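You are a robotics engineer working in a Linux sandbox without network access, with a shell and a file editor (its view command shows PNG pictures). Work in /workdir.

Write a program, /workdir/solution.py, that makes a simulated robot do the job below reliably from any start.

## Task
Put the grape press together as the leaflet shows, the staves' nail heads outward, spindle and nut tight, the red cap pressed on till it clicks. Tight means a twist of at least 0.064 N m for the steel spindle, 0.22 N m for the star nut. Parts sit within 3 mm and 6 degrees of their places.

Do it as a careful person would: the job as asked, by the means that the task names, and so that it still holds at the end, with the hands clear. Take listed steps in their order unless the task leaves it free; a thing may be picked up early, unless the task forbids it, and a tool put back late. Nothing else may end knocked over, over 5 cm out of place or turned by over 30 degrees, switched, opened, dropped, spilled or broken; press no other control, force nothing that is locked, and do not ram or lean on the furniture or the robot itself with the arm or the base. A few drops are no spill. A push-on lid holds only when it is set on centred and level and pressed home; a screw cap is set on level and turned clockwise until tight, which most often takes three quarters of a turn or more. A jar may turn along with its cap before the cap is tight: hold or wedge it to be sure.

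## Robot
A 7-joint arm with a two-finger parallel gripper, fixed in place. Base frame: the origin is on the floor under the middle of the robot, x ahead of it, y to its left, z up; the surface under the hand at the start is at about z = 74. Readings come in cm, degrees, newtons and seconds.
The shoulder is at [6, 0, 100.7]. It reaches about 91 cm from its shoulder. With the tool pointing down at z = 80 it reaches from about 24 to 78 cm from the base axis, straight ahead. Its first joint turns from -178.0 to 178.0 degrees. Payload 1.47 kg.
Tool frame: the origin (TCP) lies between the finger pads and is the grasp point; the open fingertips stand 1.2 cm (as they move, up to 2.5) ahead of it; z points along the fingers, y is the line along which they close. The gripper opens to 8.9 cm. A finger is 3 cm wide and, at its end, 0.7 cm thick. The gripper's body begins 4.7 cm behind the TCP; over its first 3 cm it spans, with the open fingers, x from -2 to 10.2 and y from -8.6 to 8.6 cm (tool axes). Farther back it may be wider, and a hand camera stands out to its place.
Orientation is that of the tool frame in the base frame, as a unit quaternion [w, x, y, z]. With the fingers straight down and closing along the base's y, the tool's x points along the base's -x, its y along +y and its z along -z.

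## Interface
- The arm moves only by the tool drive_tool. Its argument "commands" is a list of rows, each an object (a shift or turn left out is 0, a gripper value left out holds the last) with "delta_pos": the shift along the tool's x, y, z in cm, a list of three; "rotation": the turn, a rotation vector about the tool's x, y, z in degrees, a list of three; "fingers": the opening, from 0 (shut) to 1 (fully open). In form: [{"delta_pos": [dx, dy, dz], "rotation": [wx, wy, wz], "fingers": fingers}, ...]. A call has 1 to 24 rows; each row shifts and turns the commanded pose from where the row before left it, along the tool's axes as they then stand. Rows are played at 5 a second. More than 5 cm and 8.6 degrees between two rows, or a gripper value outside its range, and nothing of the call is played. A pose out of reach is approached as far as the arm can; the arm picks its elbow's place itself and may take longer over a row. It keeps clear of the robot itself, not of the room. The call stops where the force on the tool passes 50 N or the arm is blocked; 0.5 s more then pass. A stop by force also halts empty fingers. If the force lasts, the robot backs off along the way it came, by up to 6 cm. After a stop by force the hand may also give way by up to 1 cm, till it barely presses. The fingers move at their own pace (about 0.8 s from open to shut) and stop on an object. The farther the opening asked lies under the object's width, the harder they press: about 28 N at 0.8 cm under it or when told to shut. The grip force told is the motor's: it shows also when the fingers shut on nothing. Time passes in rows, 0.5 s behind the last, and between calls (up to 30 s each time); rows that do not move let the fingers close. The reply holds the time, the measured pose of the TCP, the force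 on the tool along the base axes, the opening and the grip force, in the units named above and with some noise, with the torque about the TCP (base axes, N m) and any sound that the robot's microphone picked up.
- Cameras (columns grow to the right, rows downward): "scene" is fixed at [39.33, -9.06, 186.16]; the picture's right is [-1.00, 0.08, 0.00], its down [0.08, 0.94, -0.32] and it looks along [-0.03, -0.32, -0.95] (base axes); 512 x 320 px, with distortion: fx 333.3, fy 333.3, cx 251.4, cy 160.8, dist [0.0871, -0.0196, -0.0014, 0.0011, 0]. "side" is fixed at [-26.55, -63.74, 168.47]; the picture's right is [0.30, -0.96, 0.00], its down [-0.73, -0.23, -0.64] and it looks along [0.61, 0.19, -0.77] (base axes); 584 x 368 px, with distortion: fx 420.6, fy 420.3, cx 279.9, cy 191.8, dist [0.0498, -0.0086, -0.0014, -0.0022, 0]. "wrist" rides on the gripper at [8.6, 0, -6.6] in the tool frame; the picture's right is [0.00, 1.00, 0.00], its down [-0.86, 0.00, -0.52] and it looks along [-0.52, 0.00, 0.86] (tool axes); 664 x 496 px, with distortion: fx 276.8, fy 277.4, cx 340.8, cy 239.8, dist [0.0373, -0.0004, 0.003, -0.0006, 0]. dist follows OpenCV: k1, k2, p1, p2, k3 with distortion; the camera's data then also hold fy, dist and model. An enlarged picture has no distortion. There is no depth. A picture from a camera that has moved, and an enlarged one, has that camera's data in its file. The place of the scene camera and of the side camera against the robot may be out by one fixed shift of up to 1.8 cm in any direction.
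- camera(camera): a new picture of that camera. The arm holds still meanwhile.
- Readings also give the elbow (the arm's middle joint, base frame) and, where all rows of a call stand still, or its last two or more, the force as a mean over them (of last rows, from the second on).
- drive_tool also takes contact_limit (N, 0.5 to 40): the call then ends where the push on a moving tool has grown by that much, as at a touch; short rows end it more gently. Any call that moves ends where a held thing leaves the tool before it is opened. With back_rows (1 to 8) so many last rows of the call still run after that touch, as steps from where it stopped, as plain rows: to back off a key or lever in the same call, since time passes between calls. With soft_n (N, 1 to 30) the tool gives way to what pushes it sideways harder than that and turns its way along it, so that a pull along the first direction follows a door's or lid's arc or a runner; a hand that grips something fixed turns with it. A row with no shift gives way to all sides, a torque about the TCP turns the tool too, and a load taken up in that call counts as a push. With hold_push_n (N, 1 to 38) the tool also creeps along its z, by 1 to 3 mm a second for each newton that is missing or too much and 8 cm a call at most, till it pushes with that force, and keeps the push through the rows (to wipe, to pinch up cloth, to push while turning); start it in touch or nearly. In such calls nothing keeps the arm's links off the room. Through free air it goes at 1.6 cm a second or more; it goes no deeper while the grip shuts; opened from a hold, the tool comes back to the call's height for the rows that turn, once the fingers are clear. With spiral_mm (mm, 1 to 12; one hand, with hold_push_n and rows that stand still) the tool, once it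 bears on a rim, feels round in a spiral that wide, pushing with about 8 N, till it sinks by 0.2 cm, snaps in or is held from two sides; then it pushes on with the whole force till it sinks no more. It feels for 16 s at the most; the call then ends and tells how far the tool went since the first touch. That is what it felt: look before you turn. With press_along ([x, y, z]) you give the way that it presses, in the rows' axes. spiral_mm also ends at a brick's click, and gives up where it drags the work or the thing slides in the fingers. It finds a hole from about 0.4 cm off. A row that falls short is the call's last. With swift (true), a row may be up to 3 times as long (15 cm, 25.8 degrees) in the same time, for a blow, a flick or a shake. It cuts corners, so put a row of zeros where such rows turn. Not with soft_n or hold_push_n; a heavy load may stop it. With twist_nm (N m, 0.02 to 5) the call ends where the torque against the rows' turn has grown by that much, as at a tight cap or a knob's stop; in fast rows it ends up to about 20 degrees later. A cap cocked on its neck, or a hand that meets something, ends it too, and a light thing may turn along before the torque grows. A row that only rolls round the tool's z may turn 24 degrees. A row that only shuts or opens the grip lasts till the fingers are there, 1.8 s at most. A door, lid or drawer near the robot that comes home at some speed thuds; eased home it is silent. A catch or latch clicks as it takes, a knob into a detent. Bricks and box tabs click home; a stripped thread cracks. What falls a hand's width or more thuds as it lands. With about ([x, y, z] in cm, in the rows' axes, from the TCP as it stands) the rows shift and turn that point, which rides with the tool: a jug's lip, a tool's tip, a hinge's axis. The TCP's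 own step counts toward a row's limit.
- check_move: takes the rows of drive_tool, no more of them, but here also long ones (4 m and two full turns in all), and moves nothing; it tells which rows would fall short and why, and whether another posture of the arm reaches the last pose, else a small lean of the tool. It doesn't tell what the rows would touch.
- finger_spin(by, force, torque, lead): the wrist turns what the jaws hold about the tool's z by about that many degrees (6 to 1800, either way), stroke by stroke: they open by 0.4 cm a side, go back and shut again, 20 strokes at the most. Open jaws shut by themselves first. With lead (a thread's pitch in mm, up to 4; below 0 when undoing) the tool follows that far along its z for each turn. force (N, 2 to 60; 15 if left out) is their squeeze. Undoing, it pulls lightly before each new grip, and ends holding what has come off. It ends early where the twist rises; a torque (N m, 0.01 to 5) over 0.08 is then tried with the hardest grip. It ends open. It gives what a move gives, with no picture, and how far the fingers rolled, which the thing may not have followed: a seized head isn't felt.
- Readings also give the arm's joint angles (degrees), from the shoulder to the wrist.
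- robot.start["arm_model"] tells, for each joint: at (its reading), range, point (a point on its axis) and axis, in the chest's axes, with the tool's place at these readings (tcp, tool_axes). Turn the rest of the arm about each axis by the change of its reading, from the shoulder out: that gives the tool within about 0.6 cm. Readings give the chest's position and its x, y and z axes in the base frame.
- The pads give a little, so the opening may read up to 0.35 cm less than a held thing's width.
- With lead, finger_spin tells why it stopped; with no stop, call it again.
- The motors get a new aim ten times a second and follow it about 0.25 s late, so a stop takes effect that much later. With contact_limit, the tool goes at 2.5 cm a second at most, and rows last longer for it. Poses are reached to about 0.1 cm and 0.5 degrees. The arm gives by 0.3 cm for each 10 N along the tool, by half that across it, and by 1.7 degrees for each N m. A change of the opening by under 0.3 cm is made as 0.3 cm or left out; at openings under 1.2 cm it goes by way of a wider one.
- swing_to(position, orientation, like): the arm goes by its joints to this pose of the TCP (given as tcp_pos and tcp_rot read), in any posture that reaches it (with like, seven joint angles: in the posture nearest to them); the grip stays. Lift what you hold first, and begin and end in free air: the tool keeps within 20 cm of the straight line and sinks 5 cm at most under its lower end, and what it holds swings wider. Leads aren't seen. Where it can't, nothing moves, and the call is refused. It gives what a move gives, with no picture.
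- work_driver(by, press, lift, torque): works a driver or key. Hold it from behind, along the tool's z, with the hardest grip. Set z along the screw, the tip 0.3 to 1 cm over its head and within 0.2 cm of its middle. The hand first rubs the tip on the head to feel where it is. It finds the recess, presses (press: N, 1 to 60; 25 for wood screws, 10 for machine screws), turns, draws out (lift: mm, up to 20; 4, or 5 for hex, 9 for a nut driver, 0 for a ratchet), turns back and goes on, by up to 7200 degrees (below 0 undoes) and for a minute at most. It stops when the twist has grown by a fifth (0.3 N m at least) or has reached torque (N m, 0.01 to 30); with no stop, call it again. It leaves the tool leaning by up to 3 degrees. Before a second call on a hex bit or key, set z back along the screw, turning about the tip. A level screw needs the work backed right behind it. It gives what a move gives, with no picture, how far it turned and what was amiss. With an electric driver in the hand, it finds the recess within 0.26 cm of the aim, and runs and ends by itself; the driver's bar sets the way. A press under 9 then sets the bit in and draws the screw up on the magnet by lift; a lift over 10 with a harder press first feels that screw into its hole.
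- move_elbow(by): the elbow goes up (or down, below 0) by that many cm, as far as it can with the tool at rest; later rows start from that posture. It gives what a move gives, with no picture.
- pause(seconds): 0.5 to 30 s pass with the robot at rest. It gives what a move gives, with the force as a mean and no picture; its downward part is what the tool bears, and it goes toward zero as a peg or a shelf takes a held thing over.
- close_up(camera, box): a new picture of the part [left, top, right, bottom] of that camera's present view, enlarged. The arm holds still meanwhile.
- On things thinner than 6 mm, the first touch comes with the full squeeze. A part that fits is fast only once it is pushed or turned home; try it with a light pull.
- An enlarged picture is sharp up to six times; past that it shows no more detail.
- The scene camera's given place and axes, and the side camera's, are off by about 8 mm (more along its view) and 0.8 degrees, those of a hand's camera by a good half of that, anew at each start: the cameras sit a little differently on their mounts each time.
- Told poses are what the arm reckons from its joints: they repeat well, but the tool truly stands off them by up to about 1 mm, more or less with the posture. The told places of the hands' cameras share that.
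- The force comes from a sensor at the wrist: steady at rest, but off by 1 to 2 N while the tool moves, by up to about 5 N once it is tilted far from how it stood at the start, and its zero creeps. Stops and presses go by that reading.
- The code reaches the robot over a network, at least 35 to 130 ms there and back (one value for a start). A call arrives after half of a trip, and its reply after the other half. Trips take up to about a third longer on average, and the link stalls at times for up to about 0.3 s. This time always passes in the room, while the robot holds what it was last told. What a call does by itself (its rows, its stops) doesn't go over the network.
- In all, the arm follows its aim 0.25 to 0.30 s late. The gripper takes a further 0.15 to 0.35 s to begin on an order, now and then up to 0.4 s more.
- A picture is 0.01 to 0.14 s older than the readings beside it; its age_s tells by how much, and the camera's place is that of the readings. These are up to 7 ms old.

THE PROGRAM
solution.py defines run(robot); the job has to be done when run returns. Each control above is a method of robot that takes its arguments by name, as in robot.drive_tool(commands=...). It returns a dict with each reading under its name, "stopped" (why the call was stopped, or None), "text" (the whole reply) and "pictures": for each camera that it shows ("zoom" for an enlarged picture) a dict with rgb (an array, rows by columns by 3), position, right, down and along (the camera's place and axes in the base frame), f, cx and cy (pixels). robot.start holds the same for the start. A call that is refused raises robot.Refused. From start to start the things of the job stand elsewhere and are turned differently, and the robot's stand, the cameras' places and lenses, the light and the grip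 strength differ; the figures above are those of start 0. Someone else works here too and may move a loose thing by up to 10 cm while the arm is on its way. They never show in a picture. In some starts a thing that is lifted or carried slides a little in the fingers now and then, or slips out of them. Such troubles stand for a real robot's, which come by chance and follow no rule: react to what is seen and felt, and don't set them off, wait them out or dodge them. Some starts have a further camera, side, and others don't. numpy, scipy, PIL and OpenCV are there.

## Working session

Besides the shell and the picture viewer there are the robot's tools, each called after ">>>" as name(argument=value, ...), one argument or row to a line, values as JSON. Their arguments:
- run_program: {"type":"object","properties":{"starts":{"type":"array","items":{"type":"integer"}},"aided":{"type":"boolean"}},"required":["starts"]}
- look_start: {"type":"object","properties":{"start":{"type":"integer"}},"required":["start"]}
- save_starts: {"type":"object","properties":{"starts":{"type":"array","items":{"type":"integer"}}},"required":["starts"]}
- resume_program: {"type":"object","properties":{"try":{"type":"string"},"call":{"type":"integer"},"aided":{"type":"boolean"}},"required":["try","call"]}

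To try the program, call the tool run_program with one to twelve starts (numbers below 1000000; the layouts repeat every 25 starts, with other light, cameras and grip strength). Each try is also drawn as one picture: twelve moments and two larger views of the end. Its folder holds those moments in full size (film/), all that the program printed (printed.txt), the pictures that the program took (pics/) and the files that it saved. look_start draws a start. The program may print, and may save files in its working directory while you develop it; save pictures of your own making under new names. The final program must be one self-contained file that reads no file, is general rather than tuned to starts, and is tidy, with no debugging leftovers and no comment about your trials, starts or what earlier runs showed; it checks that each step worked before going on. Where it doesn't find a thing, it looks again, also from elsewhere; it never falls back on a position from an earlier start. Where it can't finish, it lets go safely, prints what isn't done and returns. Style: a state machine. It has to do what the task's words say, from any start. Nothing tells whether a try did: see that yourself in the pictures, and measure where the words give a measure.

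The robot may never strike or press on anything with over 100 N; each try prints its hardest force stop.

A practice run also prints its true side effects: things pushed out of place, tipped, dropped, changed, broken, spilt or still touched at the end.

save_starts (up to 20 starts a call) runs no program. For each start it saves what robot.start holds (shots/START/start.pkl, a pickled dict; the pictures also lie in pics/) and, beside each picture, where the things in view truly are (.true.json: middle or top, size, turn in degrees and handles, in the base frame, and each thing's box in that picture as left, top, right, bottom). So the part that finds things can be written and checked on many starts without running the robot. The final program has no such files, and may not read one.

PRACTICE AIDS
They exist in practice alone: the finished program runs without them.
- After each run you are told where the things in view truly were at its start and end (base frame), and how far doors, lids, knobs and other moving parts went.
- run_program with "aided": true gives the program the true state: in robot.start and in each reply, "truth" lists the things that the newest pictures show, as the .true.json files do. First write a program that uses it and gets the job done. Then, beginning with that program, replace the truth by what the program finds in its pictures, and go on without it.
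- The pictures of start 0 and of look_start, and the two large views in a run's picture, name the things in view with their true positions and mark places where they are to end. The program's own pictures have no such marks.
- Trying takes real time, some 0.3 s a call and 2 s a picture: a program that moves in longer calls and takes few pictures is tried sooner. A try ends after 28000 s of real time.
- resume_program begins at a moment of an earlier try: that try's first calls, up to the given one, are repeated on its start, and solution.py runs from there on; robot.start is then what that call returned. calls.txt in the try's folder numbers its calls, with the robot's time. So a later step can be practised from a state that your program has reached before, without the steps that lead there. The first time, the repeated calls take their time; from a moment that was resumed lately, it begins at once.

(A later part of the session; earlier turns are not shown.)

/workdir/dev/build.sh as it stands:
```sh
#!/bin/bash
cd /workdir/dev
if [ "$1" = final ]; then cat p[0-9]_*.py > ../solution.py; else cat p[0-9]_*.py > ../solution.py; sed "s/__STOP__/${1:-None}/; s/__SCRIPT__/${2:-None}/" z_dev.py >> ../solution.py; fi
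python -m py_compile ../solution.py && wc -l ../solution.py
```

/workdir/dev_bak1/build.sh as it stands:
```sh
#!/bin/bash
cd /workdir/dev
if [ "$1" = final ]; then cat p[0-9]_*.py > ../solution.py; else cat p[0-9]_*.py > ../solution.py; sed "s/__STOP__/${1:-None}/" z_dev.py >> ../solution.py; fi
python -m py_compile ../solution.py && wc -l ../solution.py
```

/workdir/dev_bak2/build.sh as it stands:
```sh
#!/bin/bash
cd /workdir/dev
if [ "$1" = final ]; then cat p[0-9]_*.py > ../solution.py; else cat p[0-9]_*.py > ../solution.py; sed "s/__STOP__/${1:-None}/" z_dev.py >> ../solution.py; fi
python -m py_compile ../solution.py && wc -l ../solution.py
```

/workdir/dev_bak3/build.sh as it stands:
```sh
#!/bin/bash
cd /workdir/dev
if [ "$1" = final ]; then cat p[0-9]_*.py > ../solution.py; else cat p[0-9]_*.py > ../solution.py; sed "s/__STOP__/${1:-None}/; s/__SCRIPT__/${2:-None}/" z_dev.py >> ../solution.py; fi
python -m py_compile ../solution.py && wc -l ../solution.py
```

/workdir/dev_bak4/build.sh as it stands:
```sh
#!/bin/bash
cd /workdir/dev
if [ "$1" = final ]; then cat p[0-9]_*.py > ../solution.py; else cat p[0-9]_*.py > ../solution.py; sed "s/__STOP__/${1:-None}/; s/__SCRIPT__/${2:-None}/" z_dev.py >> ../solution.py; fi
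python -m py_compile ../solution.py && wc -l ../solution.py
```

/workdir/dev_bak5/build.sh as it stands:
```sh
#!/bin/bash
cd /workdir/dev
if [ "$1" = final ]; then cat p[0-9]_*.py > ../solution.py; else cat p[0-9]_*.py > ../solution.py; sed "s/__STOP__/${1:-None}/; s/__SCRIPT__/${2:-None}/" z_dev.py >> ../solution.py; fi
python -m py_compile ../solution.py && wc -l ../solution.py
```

```bash
cd /workdir/dev; sed -n 1,370p p8_job.py
```

```text
# ---------------------------------------------------------------- the job

TOUCH = 4.0
GIVE = 0.015
EASY_REACH = 61.0
PATIENCE = 8
NUT_TWIST = 0.32
PROBES = np.array([(0, 0), (0, 0), (0.14, 0), (-0.14, 0), (0, 0.14), (0, -0.14), (0.25, 0.1), (-0.25, 0.1)])
STUBBY = (GRID, PLATE, NUT, CAP, SPOUT)
ANGULAR = (STAVE, BOARD, NUT, SPOUT)


def likes(kind, T):
    """The poses in which a thing looks the same; of a round thing on its side, those with a nearly level x axis."""
    if kind.round and 10 < tilt_of(T) < 170:
        level_x = np.degrees(np.arctan2(-T[2, 0], T[2, 1]))
        return [T @ turn(z=level_x + slant) @ S for S in kind.same[::9] for slant in (0, -7, 7, -14, 14)]
    return [T @ S for S in kind.same]


class Seat:
    """Where a kind of thing can go: poses in the frame of a base, or on the table.

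    Lowered there, the thing can first touch `mouth` above, and is in once it is less than `play` above.
    The hand may let go up to `drop` above. A fastened thing ends `travel` lower. `swerve` is how far
    the thing keeps along its own x and y, low down and high up, to pass what is in its way.
    """

    def __init__(self, kind, base, places, mouth, play=0.3, drop=0.0, travel=0.0, swerve=((0, 0), (0, 0)), roll=0.0):
        self.kind, self.base, self.places, self.mouth, self.play = kind, base, places, mouth, play
        self.drop, self.travel, self.swerve, self.roll = drop, travel, swerve, roll

    @property
    def frame(self):
        return np.eye(4) if self.base is None else self.base.pose

    def station(self, world, thing, grips):
        poses = [T for place in self.places for T in likes(self.kind, self.frame @ place)]
        lean = 70 if self.base is not world.pan else 25 if self.kind is SPINDLE else 46
        return Station(world, thing, poses, grips, self.drop, self.roll, lean)

    def holds(self, thing):
        """Whether a thing is in this seat, or on its thread."""
        _, angle, goal = self.kind.offset(thing.pose, self.frame @ self.places[0])
        x, y, z = thing.middle - apply(goal, self.kind.centre)
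        return np.hypot(x, y) < 0.3 and -self.travel - 0.5 < z < 0.3 and (tilt_of(thing.pose) if self.travel else angle) < 5


def on_table(kind, places):
    """A seat on the bare table, where the first touch is the end of the way."""
    return Seat(kind, None, places, 0.5, play=2.0)


def leaflet_steps(world):
    """The seats on the press in the leaflet's order; of the staves and the boards, the farther ones first."""
    pan = world.pan

    def far_first(places):
        return sorted(places, key=lambda T: -world.chain.distance(pan.pose @ T @ shift(y=2)))

    return [Seat(SPINDLE, pan, [shift(z=6.95)], 0.1, travel=0.9, roll=-90),
            Seat(GRID, pan, [shift(z=7.0)], 14.25, drop=3.0),
            *(Seat(STAVE, pan, [T], 1.6, drop=1.15)
              for T in far_first([turn(z=18 + 36 * k) @ flat(5.78, 0, 7.0, 90) for k in range(10)])),
            Seat(HOOP, pan, [shift(z=14.2)], 1.6),
            *(Seat(BOARD, pan, [T], 7.2, swerve=((0, 0.12), (0, -0.3))) for T in far_first([flat(0, 0, 8.6, 0), flat(0, 0, 8.6, 180)])),
            Seat(PLATE, pan, [shift(z=16.6)], 4.65),
            Seat(NUT, pan, [shift(z=18.63)], 2.62, travel=1.03, roll=-90),
            Seat(CAP, pan, [shift(z=20.37)], 0.88, travel=0.12),
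            Seat(CUP, pan, [shift(15.97, 0, 1.08)], 0.6),
            Seat(SPOUT, pan, [shift(10.5, 0, 6.25)], 1.55, swerve=((0, 0), (0.6, 0)))]


class Job:
    """The state machine. Each state is a method that returns the next state, or None at the end."""

    def __init__(self, robot):
        self.arm = Arm(robot)
        self.world = World(self.arm.chain)
        self.eyes = Eyes(self.arm, self.world)
        scene = robot.start["pictures"]["scene"]
        eye, along = np.array(scene["position"]), np.array(scene["along"])
        self.bearing = self.arm.chain.polar(shift(*eye + along * (TABLE - eye[2]) / along[2]) @ DOWN)[0]
        self.views, self.steps, self.done, self.amiss, self.restart = [], None, [], [], self.survey
        self.thing = self.seat = self.origin = self.plan = self.place = self.lost = self.examined = None
        self.aside, self.free_force = np.zeros(2), np.zeros(3)
        self.setbacks = self.tries = self.moves = 0

    def run(self):
        state = self.survey
        while state:
            try:
                state = state()
            except (Trouble, self.arm.robot.Refused) as trouble:
                state = self.troubled(state, trouble)

    # ---- getting to know the table

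    def survey(self):
        """Finds the press and the leaflet."""
        arm, world = self.arm, self.world
        arm.line(shift(z=max(TABLE + 38 - arm.aim[2, 3], 0)) @ arm.aim)
        self.views = self.eyes.overview(self.bearing, ROUND_FAR + (ROUND_WIDE if self.setbacks else ()))
        world.outline = table_outline(self.views)
        pan = None if world.outline is None else self.eyes.search(world.pan, self.views)
        if pan is None:
            raise Trouble("the press is not to be seen")
        world.pan.put(flat(*pan[:2, 3], TABLE, yaw_of(pan)))
        world.leaflet.put(find_leaflet(self.views, world.pan.pose))
        return self.calibrate

    def calibrate(self):
        """Measures how the camera sits on the hand, by looking at the pan from all sides."""
        arm, world = self.arm, self.world
        bearing, distance = arm.chain.polar(world.pan.pose @ DOWN)[:2]
        for back, height, lean, roll in ((3, 26.5, 0, 100), (5, 20, 12, 0), (3, 26.5, 0, -100)):
            self.eyes.travel(arm.chain.from_polar(bearing, min(distance, 60) - back, TABLE + height, lean, 0, roll))
            self.views.append(self.eyes.look())
        self.align()
        return self.gauge if distance < 73 else self.identify

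    def align(self):
        measured = calibrate(self.views, self.world.pan.pose)
        if measured is None:
            raise Trouble("the pictures of the pan do not agree")
        self.arm.mount = measured[0]
        self.world.pan.put(measured[1])
        for view in self.views:
            view.cam = view.tool @ self.arm.mount

    def gauge(self):
        """Touches the pan's floor lightly with the shut fingers, to learn how high the hand truly stands."""
        arm = self.arm
        bearing, distance = arm.chain.polar(self.world.pan.pose @ DOWN)[:2]
        floor = arm.chain.from_polar(bearing, distance - np.clip(distance - 68, 0, 2.5), TABLE + 7.0 + tip(0), 0, 0, -90)
        arm.fingers(0)
        self.eyes.travel(shift(z=3) @ floor)
        touched = arm.line(shift(z=0.8) @ floor, step=0.5, contact_limit=TOUCH) or arm.line(
            shift(z=-1.2) @ floor, step=0.17, contact_limit=TOUCH)
        arm.line(shift(z=-0.2) @ arm.aim)
        excess = arm.tool[2, 3] - floor[2, 3]
        if not touched or abs(excess) > 0.8:
            raise Trouble("the pan's floor is not felt where it is seen")
        arm.excess += excess
        arm.line(shift(z=4) @ floor, step=1.5)
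        arm.settle()
        arm.fingers(FULL_OPENING)
        arm.line(arm.chain.from_polar(bearing, min(distance, 60) - 3, TABLE + 26.5, 0, 0, -90))
        for view in self.views:
            view.tool = shift(z=-excess) @ view.tool
        self.align()
        return self.identify

    def identify(self):
        """Finds the rack, the stand and the loose parts, the large ones first."""
        world, eyes = self.world, self.eyes
        self.views = [classify(view, eyes.tone) for view in self.views[:-3]] + eyes.overview(self.bearing, ROUND_NEAR)
        world.outline = table_outline(self.views)
        world.leaflet.put(find_leaflet(self.views, world.pan.pose))
        for thing in [world.rack, *world.parts[1:4], world.stand, *world.parts[4:10]]:
            thing.put(eyes.search(thing, self.views, None if thing.kind is SPOUT else 1))
            if thing is world.rack and thing.local is not None:
                for stave, slot in zip(world.parts[10:], SLOTS):
                    stave.put(thing.pose @ slot, thing)
            if thing is world.stand and thing.local is not None:
                world.parts[0].put(thing.pose @ shift(z=0.8), thing)
        if world.rack.local is None or world.stand.local is None:
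            raise Trouble("the rack or the spindle's stand is not to be seen")
        self.steps, self.restart, self.setbacks = leaflet_steps(world), self.choose, 0
        return self.choose

    # ---- what to do next

    def choose(self):
        """Picks the next thing to move and its seat."""
        world = self.world
        if len(self.done) == len(self.steps):
            return self.review
        self.moves += 1
        if self.moves > 8 * PATIENCE or self.setbacks > PATIENCE:
            return self.let_go
        if self.lost:
            self.thing, self.lost.hint = self.lost, self.lost.middle
            return self.find
        if world.chain.distance(world.pan.pose) > EASY_REACH + 2.5 and not self.done:
            return self.make_room
        self.seat = self.steps[len(self.done)]
        spare = [thing for thing in world.parts if thing.kind is self.seat.kind and thing not in self.done]
        self.thing = thing = min(spare, key=self.turn_of)
        if thing.local is None:
            return self.find
        return self.examine if thing.doubtful else self.resume if self.seat.holds(thing) else self.prepare

    def turn_of(self, thing):
        """Orders like parts: one that is lost or lies on the press, then those that gave least trouble, strays first."""
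        world = self.world
        if thing.local is None:
            return thing.failures > 1, thing.failures, False, 0
        on_press = np.linalg.norm((thing.middle - world.pan.pose[:3, 3])[:2]) < 9 and thing.middle[2] > TABLE + 6
        return not on_press, thing.failures, thing.base is not None, world.chain.distance(thing.pose)

    def resume(self):
        """Goes on with a thing that is already in its seat."""
        seat, thing = self.seat, self.thing
        goal = seat.frame @ seat.places[0]
        self.place = seat.places[0] @ turn(z=yaw_of(inv(goal) @ thing.pose) if thing.kind is NUT else 0)
        thing.put(shift(z=min(thing.pose[2, 3] - goal[2, 3], 0) * bool(seat.travel)) @ seat.frame @ self.place, seat.base)
        return self.fasten if seat.travel else self.check

    def make_room(self):
        """The press stands too far off: plans to slide it nearer, and first puts aside what is in its way."""
        world, pan = self.world, self.world.pan.pose
        toward = flat(0, 0, 0, yaw_of(inv(pan)) + world.chain.polar(pan @ DOWN)[0] + 180)
        board, options = rect(-9.93, 19.74, -9.76, 9.76), []
        for aside in range(-40, 41, 10):
            ends = [shift(*apply(toward @ turn(z=aside), (length, 0, 0))) for length in np.arange(1, 16, 0.25)]
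            end = next((T for T in ends if world.chain.distance(pan @ T) < EASY_REACH), ends[-1])
            hulls = [cv2.convexHull(np.float32(np.vstack([board, board + T[:2, 3]]))) for T in (np.eye(4), end)]

            def blocks(thing):
                P = summits(apply(inv(pan) @ thing.pose, thing.kind.dots), 0.8)[:, :2]
                now, then = (np.array([-cv2.pointPolygonTest(hull, p, True) for p in P.tolist()]) for hull in hulls)
                return (then < np.minimum(now - 0.1, 0.6 if thing is world.rack else 1.5)).any()

            blocking = [thing for thing in world.known(world.pan) if thing.base is None and blocks(thing)]
            if all(thing in world.parts for thing in blocking):
                options.append((4 * len(blocking) + np.linalg.norm(end[:2, 3]) + 50 * (end is ends[-1]), end, blocking))
        if not options:
            raise Trouble("the press is out of reach and hemmed in")
        _, end, blocking = min(options, key=lambda option: option[0])
        if not blocking:
            self.thing, self.seat = world.pan, Seat(PAN, None, [pan @ end], 0)
            return self.prepare
        self.thing = blocking[0]
        if self.thing.doubtful:
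            return self.examine
        swept = [apply(pan @ shift(*end[:3, 3] * u), PAN.dots) for u in (0.5, 1.0, 1.3)]
        spots = world.free_spots(self.thing, self.thing.kind.rests[0], self.thing.middle, swept)
        self.seat = on_table(self.thing.kind, [T for spot in spots for T in spot])
        return self.prepare

    def find(self):
        """Looks for a thing that is not where it was: near that place first, then over the whole table."""
        world, eyes, thing = self.world, self.eyes, self.thing
        self.arm.fingers(FULL_OPENING)
        for near, stops in ((thing.hint, None), (None, ROUND_FAR + ROUND_NEAR), (None, ROUND_WIDE)):
            if stops or near is not None:
                views = eyes.overview(self.bearing, stops) if stops else eyes.inspect(near, away=22)
                T = eyes.search(thing, views, None if thing in world.parts else 1, near)
                if T is None and thing in world.parts:
                    search = eyes.searcher(thing, views)
                    T = eyes.make_out(thing, search, eyes.seeds(thing, search, near)[:3])
                if T is not None:
                    thing.put(T)
                    thing.doubtful, self.lost = thing in world.parts, None
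                    return self.choose
        thing.barren = []
        raise Trouble(f"the {thing.kind.name} is not to be seen")

    def examine(self):
        """Makes out from near by how a thing lies."""
        eyes, thing, place = self.eyes, self.thing, self.thing.middle
        self.arm.fingers(FULL_OPENING)
        views = eyes.inspect(place, np.array([-80, 0, 80]) + (0, 35, -35)[self.setbacks % 3], 11)
        for base in (self.world.rack, self.world.pan):
            if np.linalg.norm((base.middle - place)[:2]) < 18:
                eyes.follow(base, views)
        if thing.failures:
            eyes.refresh(views, place, thing, *self.done)
        thing.put(eyes.make_out(thing, eyes.searcher(thing, views), [place]))
        thing.doubtful, self.examined = False, thing
        if thing.local is None:
            thing.lose(place)
        return self.choose

    def prepare(self):
        """Chooses a grip; if none works both at the thing and at its seat, a place to set it down between."""
        world, thing, seat = self.world, self.thing, self.seat
        grips = thing.kind.grips
        if not seat.places:
            raise Trouble("there is no free place on the table")
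        source = Station(world, thing, likes(thing.kind, thing.pose), grips)
        self.plan = choose_grip(source, seat.station(world, thing, grips))
        if self.plan is None and thing is not world.pan:
            self.seat, self.plan = self.detour(source)
        if self.plan is None:
            others = any(other.kind is thing.kind and other is not thing and other not in self.done and not other.failures
                         for other in world.parts)
            if others or thing is world.pan:
                raise Trouble(f"there is no way to grip the {thing.kind.name} yet")
            return self.drag
        self.place, self.tries = inv(self.seat.frame) @ self.plan.target, 0
        self.arm.heard.clear()
        return self.approach

    def stopovers(self):
        """Seats in which the thing could wait: a free slot of the rack, the stand, or a free place on the table."""
        world, thing, kind = self.world, self.thing, self.thing.kind
        if kind is STAVE:
            P = world.points(thing, world.rack)[:, :2]
            free = [S for S in SLOTS if np.linalg.norm(P - (world.rack.pose @ S)[:2, 3], axis=1).min() > 2]
            for S in sorted(free, key=lambda S: world.chain.distance(world.rack.pose @ S)):
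                yield Seat(kind, world.rack, [S, S @ turn(z=180)], 1.25, drop=0.85)
        if kind is SPINDLE:
            yield Seat(kind, world.stand, [shift(z=0.8)], 3.75)
        front = world.chain.from_polar(self.bearing, 46, TABLE)[:3, 3]
        for rest in kind.rests[kind is SPINDLE:]:
            for spot in world.free_spots(thing, rest, front):
                for k in range(0, len(spot), 3):
                    yield on_table(kind, spot[k:k + 3])

    def detour(self, source):
        """The easiest stopover, with the plan to get there, of those from which the seat is the fewest moves away."""
        world, thing, kind = self.world, self.thing, self.thing.kind
        stops = {stop: stop.station(world, thing, kind.grips) for stop in self.stopovers()}
        goals, reached = [(0.0, self.seat.station(world, thing, kind.grips))], set()
        while goals and any(source.best(g) for g in range(len(kind.grips))):
            linked, options = [], []
            for stop in [stop for stop in stops if stop not in reached]:
                links = [(cost + link.cost, link) for cost, goal in goals[:4] for link in [choose_grip(stops[stop], goal)] if link]
                if links:
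                    cost, link = min(links, key=lambda f: f[0])
                    linked.append((cost, Station(world, thing, likes(kind, link.source) + kind.slanted(link.source), kind.grips)))
                    reached.add(stop)
                    plan = choose_grip(source, linked[-1][1])
                    if plan:
                        options.append((cost + plan.cost + 2 * (stop.base is None), stop, plan))
            if options:
                return min(options, key=lambda option: option[0])[1:]
            goals = sorted(linked, key=lambda f: f[0])
        if kind in ANGULAR and len(thing.makeshifts) % 2 == 0:
            loose = Station(world, thing, [thing.pose], loosened(kind.grips))
            for stop in [stop for stop in stops if stop.base is None]:
                plan = choose_grip(loose, Station(world, thing, stops[stop].poses, loose.grips, lean=50))
                if plan:
                    thing.makeshifts.append((thing.middle, np.zeros(3)))
                    return stop, plan
        return self.seat, None

    def drag(self):
        """No grip fits where the thing lies: draws it into the open with the shut fingertips."""
        arm, thing = self.arm, self.thing
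        press, way = len(thing.makeshifts) < 2 * PATIENCE and choose_drag(self.world, thing) or (None, np.zeros(3))
        thing.makeshifts.append((thing.middle, way))
        if press is None:
            thing.lose(thing.middle)
            raise Trouble(f"there is no way to get at the {thing.kind.name}")
        arm.fingers(0)
        self.eyes.travel(shift(z=0.8) @ press @ shift(z=-5))
        if not arm.line(shift(z=0.8) @ press, step=0.6, contact_limit=TOUCH):
            arm.settle()
            push = float(np.clip(5 + arm.force[2], 1, 10))
            arm.line(shift(z=-0.7) @ press, step=0.17, contact_limit=TOUCH)
            start = arm.tool
            arm.line(start, shift(*way) @ start, step=0.35, contact_limit=15, hold_push_n=push, press_along=(-start[2, :3]).tolist())
            thing.put(shift(*(arm.tool - start)[:2, 3]) @ thing.pose)
            arm.line(shift(z=max(start[2, 3] - arm.tool[2, 3], 0) + 0.8) @ arm.tool, step=1.0)
        arm.line(arm.aim @ shift(z=-5), step=1.5)
        thing.doubtful = True
        return self.choose

    # ---- taking a thing

    def approach(self):
        """Hovers over the thing and makes sure of its pose."""
        arm, world, eyes, thing, plan = self.arm, self.world, self.eyes, self.thing, self.plan
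        arm.fingers(plan.opening)
        eyes.travel(world.hover(plan.take, plan.opening))
```

```bash
cd /workdir/dev; sed -n 371,730p p8_job.py; cat z_dev.py
```

```text
        views, before = [eyes.look()], thing.pose
        base = thing if thing is world.pan else thing.base
        if base and not eyes.follow(base, views):
            self.lost = base
            return self.choose
        if thing is not world.pan:
            sure = base or thing is self.examined
            sigma = (0.15, 0.15, 0.03, 1.5, 1.5, 1.5) if sure else (0.5, 0.5, 0.03, 0.2, 0.2, 4)
            T, share = eyes.refit(thing, views, sigma, FINE if sure else WIDE + FINE[-1:])
            if share < (0.6 if base is world.rack else 0.35):
                thing.hint, thing.doubtful = thing.middle, True
                if base is not world.rack:
                    thing.put(None)
                return self.choose
            thing.put(T, base)
        gap, angle, _ = thing.kind.offset(thing.pose, before)
        if gap > 0.6 or angle > 8:
            return self.choose
        plan.source = thing.kind.offset(plan.source, thing.pose)[2]
        plan.take = plan.source @ plan.grip
        return self.grasp

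    def grasp(self):
        """Goes down gently, shuts the fingers and checks that they hold the right width."""
        arm, world, thing, plan = self.arm, self.world, self.thing, self.plan
        self.eyes.travel(shift(z=max(world.lift(plan.take, plan.opening, world.points()), 2.0)) @ plan.take)
        stopped = arm.line(plan.take, step=0.6, contact_limit=TOUCH)
        if stopped and arm.tool[2, 3] > plan.take[2, 3] + 0.25:
            raise Trouble(f"the fingers met something on their way to the {thing.kind.name}")
        arm.fingers(0 if plan.loose else plan.width - (0.35 if thing.kind is CUP else 1.0))
        if not plan.least < arm.width < plan.width + 0.35:
            arm.fingers(plan.opening)
            raise Trouble(f"the fingers missed the {thing.kind.name}")
        if thing is world.pan:
            return self.slide
        slip = (inv(arm.tool) @ plan.take)[:3, 3] * (1, 0, 1)
        arm.load = thing.kind, shift(*slip) @ inv(plan.grip)
        self.origin = Seat(thing.kind, thing.base, [inv(thing.base.pose) @ plan.source if thing.base else plan.source], 1.25)
        thing.put(None)
        self.examined = None
        if arm.line(shift(z=2) @ arm.aim, step=0.7, contact_limit=15):
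            raise Trouble(f"the {thing.kind.name} is caught")
        return self.carry

    def slide(self):
        """Draws the press nearer by its rim."""
        arm, pan, plan = self.arm, self.world.pan, self.plan
        start = arm.tool
        arm.line(shift(*plan.leave[:2, 3] - plan.take[:2, 3]) @ arm.aim, step=0.5, contact_limit=38)
        arm.line(arm.tool)
        arm.fingers(plan.release)
        pan.put(shift(*arm.tool[:2, 3] - start[:2, 3]) @ pan.pose)
        arm.line(shift(z=4) @ arm.aim)
        arm.fingers(FULL_OPENING)
        if not self.eyes.follow(pan, self.eyes.inspect(pan.middle, (0,), 20), (1, 1, 0.03, 0.05, 0.05, 5)):
            self.lost = pan
        self.moves = 0
        return self.choose

    # ---- putting it in its seat

    def seated_tool(self):
        """The tool's pose when the load is in its seat."""
        return self.seat.frame @ self.place @ inv(self.arm.load[1])

    def carry(self):
        """Brings the load over its seat, and measures both it and the seat in one picture."""
        arm, world, eyes, seat = self.arm, self.world, self.eyes, self.seat
        leave = self.seated_tool()
        above = max(world.lift(leave, arm.width, world.points(), arm.load), seat.mouth + 2) + 3 * self.plan.loose
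        eyes.travel(shift(z=above) @ leave)
        view = eyes.look()
        if arm.width < self.plan.least:
            arm.load = None
            raise Dropped("it is no longer between the fingers")
        local = None if self.plan.loose else eyes.held(view, self.tries >= 2)
        if local is not None:
            arm.load = seat.kind, local
        if np.linalg.norm(rotvec(inv(leave) @ self.seated_tool())) > 10:
            return self.feel
        if seat.base and not eyes.follow(seat.base, [view]):
            self.lost = seat.base
            raise Trouble(f"the {seat.base.kind.name} is not where it was")
        self.free_force = arm.force
        self.aside = (seat.frame @ self.place)[:2, :2] @ PROBES[self.tries] * (seat.base is not None)
        return self.lower

    def lower(self):
        """Lowers the load, slowly where it enters and where it comes to rest, and gives way to what guides it."""
        arm, seat = self.arm, self.seat
        leave = self.seated_tool()
        short = min(rise(leave, hand_boxes(self.plan.release), self.world.points(), 0.1), seat.drop)
        end = short if short > 0.05 else -0.25
        low, high = np.array(seat.swerve) @ (seat.frame @ self.place)[:2, :2].T

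        def at(height):
            return shift(*self.aside + low + (high - low) * ramp(height, 2.6, 5.5), height) @ leave

        heights = [arm.aim[2, 3] - leave[2, 3]]
        while heights[-1] > end:
            careful = -0.7 < heights[-1] - seat.mouth < 0.9 or heights[-1] < end + 0.8
            heights.append(max(heights[-1] - (0.17 if careful else 0.5), end))
        arm.line(at(heights[0]), step=1.0)
        stopped = arm.follow([at(height) for height in heights[1:]], contact_limit=TOUCH)
        reached = arm.tool[2, 3] - leave[2, 3]
        if not stopped or reached < max(short + seat.play, seat.drop) or self.plan.loose:
            return self.start_thread if seat.kind is SPINDLE and seat.travel else self.release
        if reached < min(heights[0], seat.mouth) - 0.15:
            self.aside += (arm.tool - at(reached))[:2, 3] + GIVE * (arm.force - self.free_force)[:2]
            return self.lower
        return self.feel

    def feel(self):
        """The load bears on something: feels for the hole with a stubby thing, or looks again and tries a little aside."""
        arm, seat = self.arm, self.seat
        leave = self.seated_tool()
        self.tries += 1
        if seat.base is None and self.tries > 2:
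            return self.release
        if self.tries == len(PROBES):
            raise Trouble(f"the {seat.kind.name} does not go in")
        if seat.base is self.world.stand and arm.tool[2, 3] - leave[2, 3] < seat.mouth - 0.7 and self.tries < 6:
            return self.stir
        if seat.kind in STUBBY and seat.base and self.tries % 2 and arm.tool[2, 3] - leave[2, 3] < seat.mouth + 0.5:
            arm.rest(3, hold_push_n=8, spiral_mm=4, press_along=(-arm.aim[2, :3]).tolist())
            if arm.tool[2, 3] - leave[2, 3] < seat.mouth - 0.3:
                self.aside = (arm.tool - leave)[:2, 3]
                return self.lower
        arm.line(shift(z=1) @ arm.aim, step=0.5)
        return self.carry

    def stir(self):
        """The spindle's shoulder bears on the stand: narrowing circles of its stub draw the stand right under it."""
        arm = self.arm
        centre = shift(z=0.35) @ arm.tool
        arm.follow([centre] + [shift(*circle(r, 1, 30 * k)[0]) @ centre for k, r in enumerate(np.linspace(0.22, 0.08, 84))] + [centre])
        self.aside = (centre - self.seated_tool())[:2, 3]
        return self.lower

    def release(self):
        arm, seat = self.arm, self.seat
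        arm.load = None
        self.thing.put(seat.frame @ self.place, seat.base)
        arm.fingers(self.plan.release)
        return self.fasten if seat.travel else self.check

    def check(self):
        """Backs off and sees whether the thing sits in its seat."""
        arm, world, eyes, thing, seat = self.arm, self.world, self.eyes, self.thing, self.seat
        thing.put(shift(z=-seat.travel) @ seat.frame @ self.place, seat.base)
        arm.line(shift(z=max(world.lift(arm.aim, arm.width, world.points()), 5)) @ arm.aim, step=1.5)
        if seat not in self.steps:
            thing.doubtful = True
            return self.choose
        if not self.sits(thing, [eyes.look()]) and not self.sits(thing, eyes.inspect(thing.middle)):
            raise Trouble(f"the {thing.kind.name} does not sit in its place")
        self.done.append(thing)
        self.setbacks = self.moves = 0
        return self.choose

    def sits(self, thing, views):
        """Whether the pictures show a thing where it is taken to be."""
        if thing.base and not self.eyes.follow(thing.base, views):
            return False
        T, share = self.eyes.refit(thing, views, (0.08, 0.08, 0.4, 2, 2, 2), (0.5, 0.35) + FINE, frame=thing.pose)
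        x, y, z = apply(T, thing.kind.centre) - thing.middle
        return share > 0.35 and np.hypot(x, y) < 0.3 and -0.5 < z < 0.33 and thing.kind.offset(T, thing.pose)[1] < 5

    # ---- fastening

    def fasten(self):
        return {SPINDLE: self.screw_spindle, NUT: self.screw_nut, CAP: self.press_cap}[self.seat.kind]

    def way_left(self):
        """How much farther the thing has to go down until it is fast."""
        return (self.thing.pose - self.seat.frame @ self.place)[2, 3] + self.seat.travel

    def start_thread(self):
        """Turns the spindle into the first of its thread, and tries it with a light pull."""
        arm = self.arm
        axis = shift(*apply(arm.tool @ arm.load[1], (0, 0, 0)))
        start = shift(z=-0.1) @ arm.aim
        sweep = 200 if tilt_of(arm.aim) > 172 and arm.joints[6] < -55 else 90
        arm.follow([axis @ turn(z=-a) @ inv(axis) @ start for a in np.arange(0, sweep + 1, 7.5)], twist_nm=0.3)
        bearing = arm.aim
        arm.line(shift(z=0.2) @ bearing)
        if not arm.line(shift(z=1.1) @ bearing, step=0.12, contact_limit=5):
            return self.feel
        arm.line(bearing)
        return self.release

    def stroke(self, width, sink, twist):
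        """Rolls back with open fingers, grips and turns three quarters. True if the twist ended it."""
        arm = self.arm
        arm.fingers(width + 1.1)
        arm.roll(-90 * np.floor((arm.chain.polar(arm.aim)[5] + 150) / 90))
        arm.raise_elbow()
        arm.fingers(width - 1.0)
        arm.rest(2)
        arm.line(shift(*GIVE * arm.force[:2]) @ arm.aim)
        by = 150 - arm.chain.polar(arm.aim)[5]
        return arm.roll(by, sink=sink * by / 360, twist_nm=twist) is not None

    def upright_over(self, local, width):
        """Brings the open hand, pointing straight down, to a pose in the frame of the thing."""
        arm = self.arm
        goal = self.thing.pose @ local @ DOWN @ shift(z=-tip(width))
        rolls = [goal @ turn(z=a) for a in range(0, 360, 90)]
        goal = min(rolls, key=lambda T: abs(arm.chain.polar(T)[5] - arm.chain.polar(arm.aim)[5]))
        if tilt_of(arm.aim) < 178 or np.linalg.norm((goal - arm.aim)[:3, 3]) > 1.5:
            self.eyes.travel(shift(z=5) @ goal)
            if arm.line(goal, step=0.7, contact_limit=TOUCH):
                raise Trouble(f"the fingers met the {self.thing.kind.name}")

    def screw_spindle(self):
        arm = self.arm
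        self.upright_over(shift(z=10.7), 1.2)
        home = arm.aim[2, 3] - self.way_left()
        for _ in range(12):
            twisted = self.stroke(1.2, 0.15, 0.07)
            if arm.aim[2, 3] < home + (0.3 if twisted else -0.1):
                break
        arm.fingers(2.4)
        arm.roll(-arm.chain.polar(arm.aim)[5])
        for _ in range(4):
            stopped = arm.read(arm.robot.finger_spin(by=720, force=20, torque=0.1, lead=1.5))
            arm.aim = arm.tool
            if stopped and "torque asked" in stopped:
                return self.check
        raise Trouble("the spindle does not come tight")

    def screw_nut(self):
        arm = self.arm
        self.upright_over(shift(z=0.55), 5.4)
        lowest = arm.aim[2, 3] - self.way_left() - 0.1
        for _ in range(20):
            if self.stroke(5.4, 0.175 if arm.aim[2, 3] > lowest else 0, 0.13) and self.tighten():
                self.place = self.place @ turn(z=wrap(yaw_of(inv(self.thing.pose) @ arm.tool @ DOWN), 90))
                arm.fingers(6.5)
                return self.check
        raise Trouble("the star nut does not come tight")

    def tighten(self):
        """Turns the nut in small steps and reads the twist at rest. True once that is well over what is asked."""
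        arm = self.arm
        arm.fingers(6.5)
        arm.roll(-90 * np.round(arm.chain.polar(arm.aim)[5] / 90))
        arm.rest(2)
        free = arm.twist
        arm.fingers(4.4)
        for step in range(40):
            arm.roll(2)
            twist = abs(arm.twist - free)
            if step >= 2 and twist > NUT_TWIST:
                return True
            if step >= 20 and twist < 0.06:
                break
        return False

    def press_cap(self):
        """Presses the cap with the shut fingertips, a little harder each time, until it clicks."""
        arm = self.arm
        self.eyes.travel(shift(z=3) @ arm.aim)
        arm.fingers(0)
        top = shift(*apply(self.thing.pose, (0, 0, 1.8))) @ turn(z=yaw_of(arm.aim @ DOWN)) @ DOWN @ shift(z=-tip(0))
        self.eyes.travel(shift(z=1.5) @ top)
        arm.line(shift(z=-0.2) @ top, step=0.17, contact_limit=TOUCH)
        while not arm.heard_click() and arm.force[2] < 45 and arm.aim[2, 3] > top[2, 3] - 5.5 and arm.tool[2, 3] > top[2, 3] - 0.8:
            if arm.line(shift(*GIVE * arm.force[:2], -0.13) @ arm.aim):
                break
        arm.line(shift(z=2) @ top, step=0.5)
        arm.fingers(4)
        if not arm.heard_click():
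            raise Trouble("the cap did not click")
        return self.check

    # ---- trouble, and the end

    def troubled(self, state, trouble):
        print(f"Trouble in '{state.__name__}': {trouble}")
        self.setbacks += 1
        if self.thing in self.world.parts and self.thing not in self.done:
            self.thing.doubtful = True
            self.thing.failures += not isinstance(trouble, Dropped)
        if state == self.grasp:
            self.world.snags.append(self.plan.take)
        if state == self.examine and self.thing.local is not None:
            self.thing.lose(self.thing.middle)
        if state in (self.let_go, self.park):
            return self.park if state == self.let_go else self.report
        if self.setbacks > PATIENCE + 2:
            return self.let_go
        return self.trace_drop if isinstance(trouble, Dropped) else self.recover

    def recover(self):
        """Gets clear, and has a thing in the hand put back where it came from."""
        arm = self.arm
        if not arm.load and arm.reply["grip_force"] > 3:
            arm.fingers(arm.width + 1.2)
        if arm.twisted():
            arm.untwist()
        else:
            arm.back_off()
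        if arm.load:
            self.seat, self.place, self.tries = self.origin, self.origin.places[0], 0
            self.plan.release = self.plan.opening
            return self.carry
        return self.let_go if self.setbacks > PATIENCE else self.restart

    def trace_drop(self):
        """A thing has left the hand: sees whether it fell into its seat or back into its old place."""
        arm, thing = self.arm, self.thing
        thing.hint, thing.barren = arm.tool[:3, 3] * (1, 1, 0) + (0, 0, TABLE), []
        arm.back_off()
        arm.fingers(self.plan.opening)
        for seat, place in ((self.seat, self.place), (self.origin, self.origin.places[0])):
            thing.put(seat.frame @ place, seat.base)
            if np.linalg.norm((thing.middle - thing.hint)[:2]) < 9 and self.sits(thing, self.eyes.inspect(thing.middle)):
                return self.release if seat is self.seat else self.choose
        thing.put(None)
        return self.choose

    def review(self):
        """A last look at the parts that show on the finished press."""
        views = self.eyes.inspect(apply(self.world.pan.pose, (5, 0, 12)), (-80, 0, 80), 18)
        doubtful = [thing for thing in self.done if thing.kind in (STAVE, HOOP, CAP, CUP, SPOUT) and not self.sits(thing, views)]
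        self.amiss = [thing for thing in doubtful if not self.sits(thing, self.eyes.inspect(thing.middle))]
        return self.park

    def let_go(self):
        """Gives up. A thing in the hand is first lowered till it stands on what is under it."""
        arm = self.arm
        if arm.load:
            depth = apply(arm.tool @ arm.load[1], arm.load[0].dots)[:, 2].min() - TABLE + 0.3
            arm.line(shift(z=-depth) @ arm.aim, step=0.4, contact_limit=TOUCH)
            arm.load = None
            arm.fingers(arm.width + 1.2)
            arm.line(shift(z=8) @ arm.aim, step=1.0)
        return self.park

    def park(self):
        arm = self.arm
        self.eyes.travel(arm.chain.from_polar(self.bearing, 45, TABLE + 36))
        return self.report

    def report(self):
        missing = [seat.kind.name for seat in self.steps[len(self.done):]] if self.steps else ["all of it"]
        missing += [f"{thing.kind.name} (not seen in its place at the end)" for thing in self.amiss]
        print("Not done: " + ", ".join(missing) if missing else "The press is put together.")


def run(robot):
    Job(robot).run()


# ================================================================ development wrapper
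import pickle as _pk, time as _tm, traceback as _tb
np.set_printoptions(precision=2, suppress=True, linewidth=220)
STOP_AT = __STOP__
SCRIPT = __SCRIPT__
_LOG = []
def _log(*a):
    with open("log.txt", "a") as f: print(*a, file=f)
def _snap(job):
    w = job.world; names = {id(w.pan): 0, id(w.rack): 2, id(w.stand): 3}
    return dict(things=[(t.local, None if t.base is None else names[id(t.base)]) for t in (w.pan, w.leaflet, w.rack, w.stand, *w.parts)],
                outline=w.outline, mount=job.arm.mount, tone=job.eyes.tone, load=job.arm.load and (job.arm.load[0].name, job.arm.load[1]),
                thing=None if job.thing is None else ([w.pan, w.leaflet, w.rack, w.stand, *w.parts].index(job.thing)), done=[w.parts.index(t) for t in job.done])
def _mesh_name(m):
    for k in (PAN, RACK, STAND, SPINDLE, GRID, STAVE, HOOP, BOARD, PLATE, NUT, CAP, CUP, SPOUT):
        if m is k.mesh: return k.name
        if m.solids[0] is k.mesh.solids[0]: return k.name + "+"
    return "rack*"
def run(robot):
    global fit_pose, colour_share
    t0 = _tm.time(); job = Job(robot); arm = job.arm; cur = ["", 0]
    fit0, col0 = fit_pose, colour_share
    def fit(mesh, T, views, sigma, reaches, covers=(), frame=None):
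        U, s = fit0(mesh, T, views, sigma, reaches, covers, frame)
        if cur[0] not in ("survey", "calibrate", "gauge", "identify"):
            c = mesh.centre(); F = pose(R=frame[:3, :3]) if frame is not None else np.eye(4)
            _log("      fit", _mesh_name(mesh), "r%.2f" % reaches[0], "s%.2f" % s, (apply(U, c) - apply(T, c)) @ F[:3, :3], rotvec(inv(F) @ U @ inv(T) @ F).round(1))
        return U, s
    def col(*a):
        s = col0(*a)
        if s < 0.6: _log("      colour %.2f" % s)
        return s
    fit_pose, colour_share = fit, col
    read0, pic0 = arm.read, arm.picture
    def read(reply):
        if reply.get("stopped") or reply.get("heard"):
            _log("      stop", str(reply.get("stopped"))[:110], reply.get("heard", ""), np.array(reply["tcp_pos"]), "F", reply["ft_force"], "M", reply["moment"], "w", reply["gripper_width"])
        elif cur[0] == "screw_nut" and abs(reply["moment"][2]) > 0.06: _log("      M", reply["moment"][2], reply["joint angles"][6], reply["gripper_width"])
        if "short" in reply.get("text", ""): _log("      text", reply["text"][:300].replace("\n", " "))
        return read0(reply)
    def picture():
        v = pic0(); cur[1] += 1
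        _log("      pic", cur[1], "err", (arm.tool - arm.aim)[:3, 3], "q", arm.joints.round().astype(int))
        with open("meta.pkl", "ab") as f:
            _pk.dump(dict(_snap(job), n=cur[1], state=cur[0], tool=v.tool, width=arm.width, lens=(v.f, v.c, v.dist), png=cv2.imencode(".png", v.rgb)[1]), f)
        return v
    arm.read, arm.picture = read, picture
    _pk.dump({k: v for k, v in robot.start.items() if k != "pictures"} | {"pictures": {"scene": {k: v for k, v in robot.start["pictures"]["scene"].items() if k != "rgb"}}}, open("start.pkl", "wb"))
    rng = np.random.default_rng(int(abs(robot.start["tcp_pos"][0] * 100) + robot.start["pictures"]["wrist"]["rgb"].sum()) % 100000)
    out0, lead0 = job.eyes.make_out, leaders; rated = []
    def lead(kind, R, count):
        if isinstance(R, list): rated[:] = [R]
        return lead0(kind, R, count)
    def make_out(thing, search, places):
        c = cur[0]; cur[0] = "identify"; rated.clear(); T = out0(thing, search, places); cur[0] = c
        if rated: _log("      out", thing.kind.name, *["%.2f %s %s" % ([m for m, X in rated[0] if X is U][0], apply(U, thing.kind.centre).round(1), -U[2, :3]) for U in lead0(thing.kind, rated[0], 2)])
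        return T
    globals()["leaders"], job.eyes.make_out = lead, make_out
    pending = {}
    drag0 = choose_drag
    def drag(world, thing):
        f = drag0(world, thing)
        if f: _log("      DRAG", arm.chain.polar(f[0]).round(), f[1], "to", thing.middle + f[1])
        return f
    globals()["choose_drag"] = drag
    def inject():
        leave = job.seated_tool()
        R = [arm.aim] + job.world.route(arm.aim, shift(z=max(job.world.lift(leave, arm.width, job.world.points(), arm.load), job.seat.mouth + 2)) @ leave, arm.width, arm.load)
        L = rng.uniform(2, 20); P = []
        for a, b in zip(R, R[1:]):
            d = np.linalg.norm((b - a)[:3, 3])
            if d >= L: P.append(shift(*(b - a)[:3, 3] * L / d) @ a); break
            P.append(b); L -= d
        arm.line(*P); arm.line(arm.aim @ turn(*rng.normal(0, 3, 3)))
        _log("      INJECT", arm.load[0].name, (arm.aim - job.plan.take)[:3, 3].round(1))
        arm.load = None; arm.fingers(job.plan.width + 1.5)
        raise Dropped("injected")
    state = job.survey
    while state:
        if SCRIPT and job.steps and not pending:
            job.steps = [job.steps[abs(k) - 1] for k in SCRIPT]; pending = {id(s): k < 0 for s, k in zip(job.steps, SCRIPT)}
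        if SCRIPT and state == job.let_go and job.steps and not arm.load and len(job.done) < len(job.steps):
            _log("   GAVE UP", job.steps.pop(len(job.done)).kind.name); job.setbacks = job.moves = 0; state = job.choose
            job.thing.failures = 99
        if state == job.carry and job.steps and pending.get(id(job.steps[len(job.done)])) and job.thing.kind is job.steps[len(job.done)].kind:
            pending[id(job.steps[len(job.done)])] = False; state = inject
        cur[0] = state.__name__
        extra = ""
        if cur[0] == "approach":
            extra = f"{job.thing.kind.name} w{job.plan.width:.1f}{'~' * job.plan.loose} o{job.plan.opening:.1f} take {arm.chain.polar(job.plan.take).round()} leave {arm.chain.polar(job.plan.leave).round()} -> {job.seat.base.kind.name if job.seat.base else 'table%d' % tilt_of(job.plan.target)}"
        if cur[0] in ("release", "feel", "start_thread") and arm.load:
            extra = f"{(arm.tool - job.seated_tool())[:3, 3]} F {arm.force}"
        if cur[0] == "drag": extra = f"{job.thing.middle} z {job.thing.pose[:3, 2]}"
        if cur[0] == "identify": extra = f"excess {arm.excess:.2f}"; print(extra)
        if cur[0] == "lower": extra = f"{job.aside}" if job.aside.any() else ""
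        if cur[0] == "carry": extra = f"w {arm.width} F {arm.force}"
        _log(f"{arm.reply['t']:.0f}/{_tm.time() - t0:.0f} [{len(job.done)}] {cur[0]}", extra)
        if cur[0] == STOP_AT or STOP_AT == len(job.done): break
        try:
            state = state()
        except (Trouble, robot.Refused) as trouble:
            _log("   TROUBLE", trouble); state = job.troubled(state, trouble)
        except Exception:
            _log(_tb.format_exc()); print(_tb.format_exc()[-600:]); break
    _pk.dump(_snap(job), open("end.pkl", "wb"))
    print("done", len(job.done), "t", arm.reply["t"], "real", round(_tm.time() - t0))
```

```bash
cd /workdir/dev; cat ../tmp/dryA.txt | tail -1; ./build.sh; cp -r /workdir/dev /workdir/dev_bak6
```

```text
5 64.6 hoop>0 plat>0 SLIDE 3.7 spin grid(w2.2 35,-10|35,-6)[13s] 5st stav stav stav(w0.8 4,9|8,6) stav(w0.8 11,28|-15,26) stav(w0.8 16,37|7,39) hoop boar boar plat nut cap cup spou>22[8s] spou(w2.5 -23,2|0,0) 36
2421 ../solution.py
```

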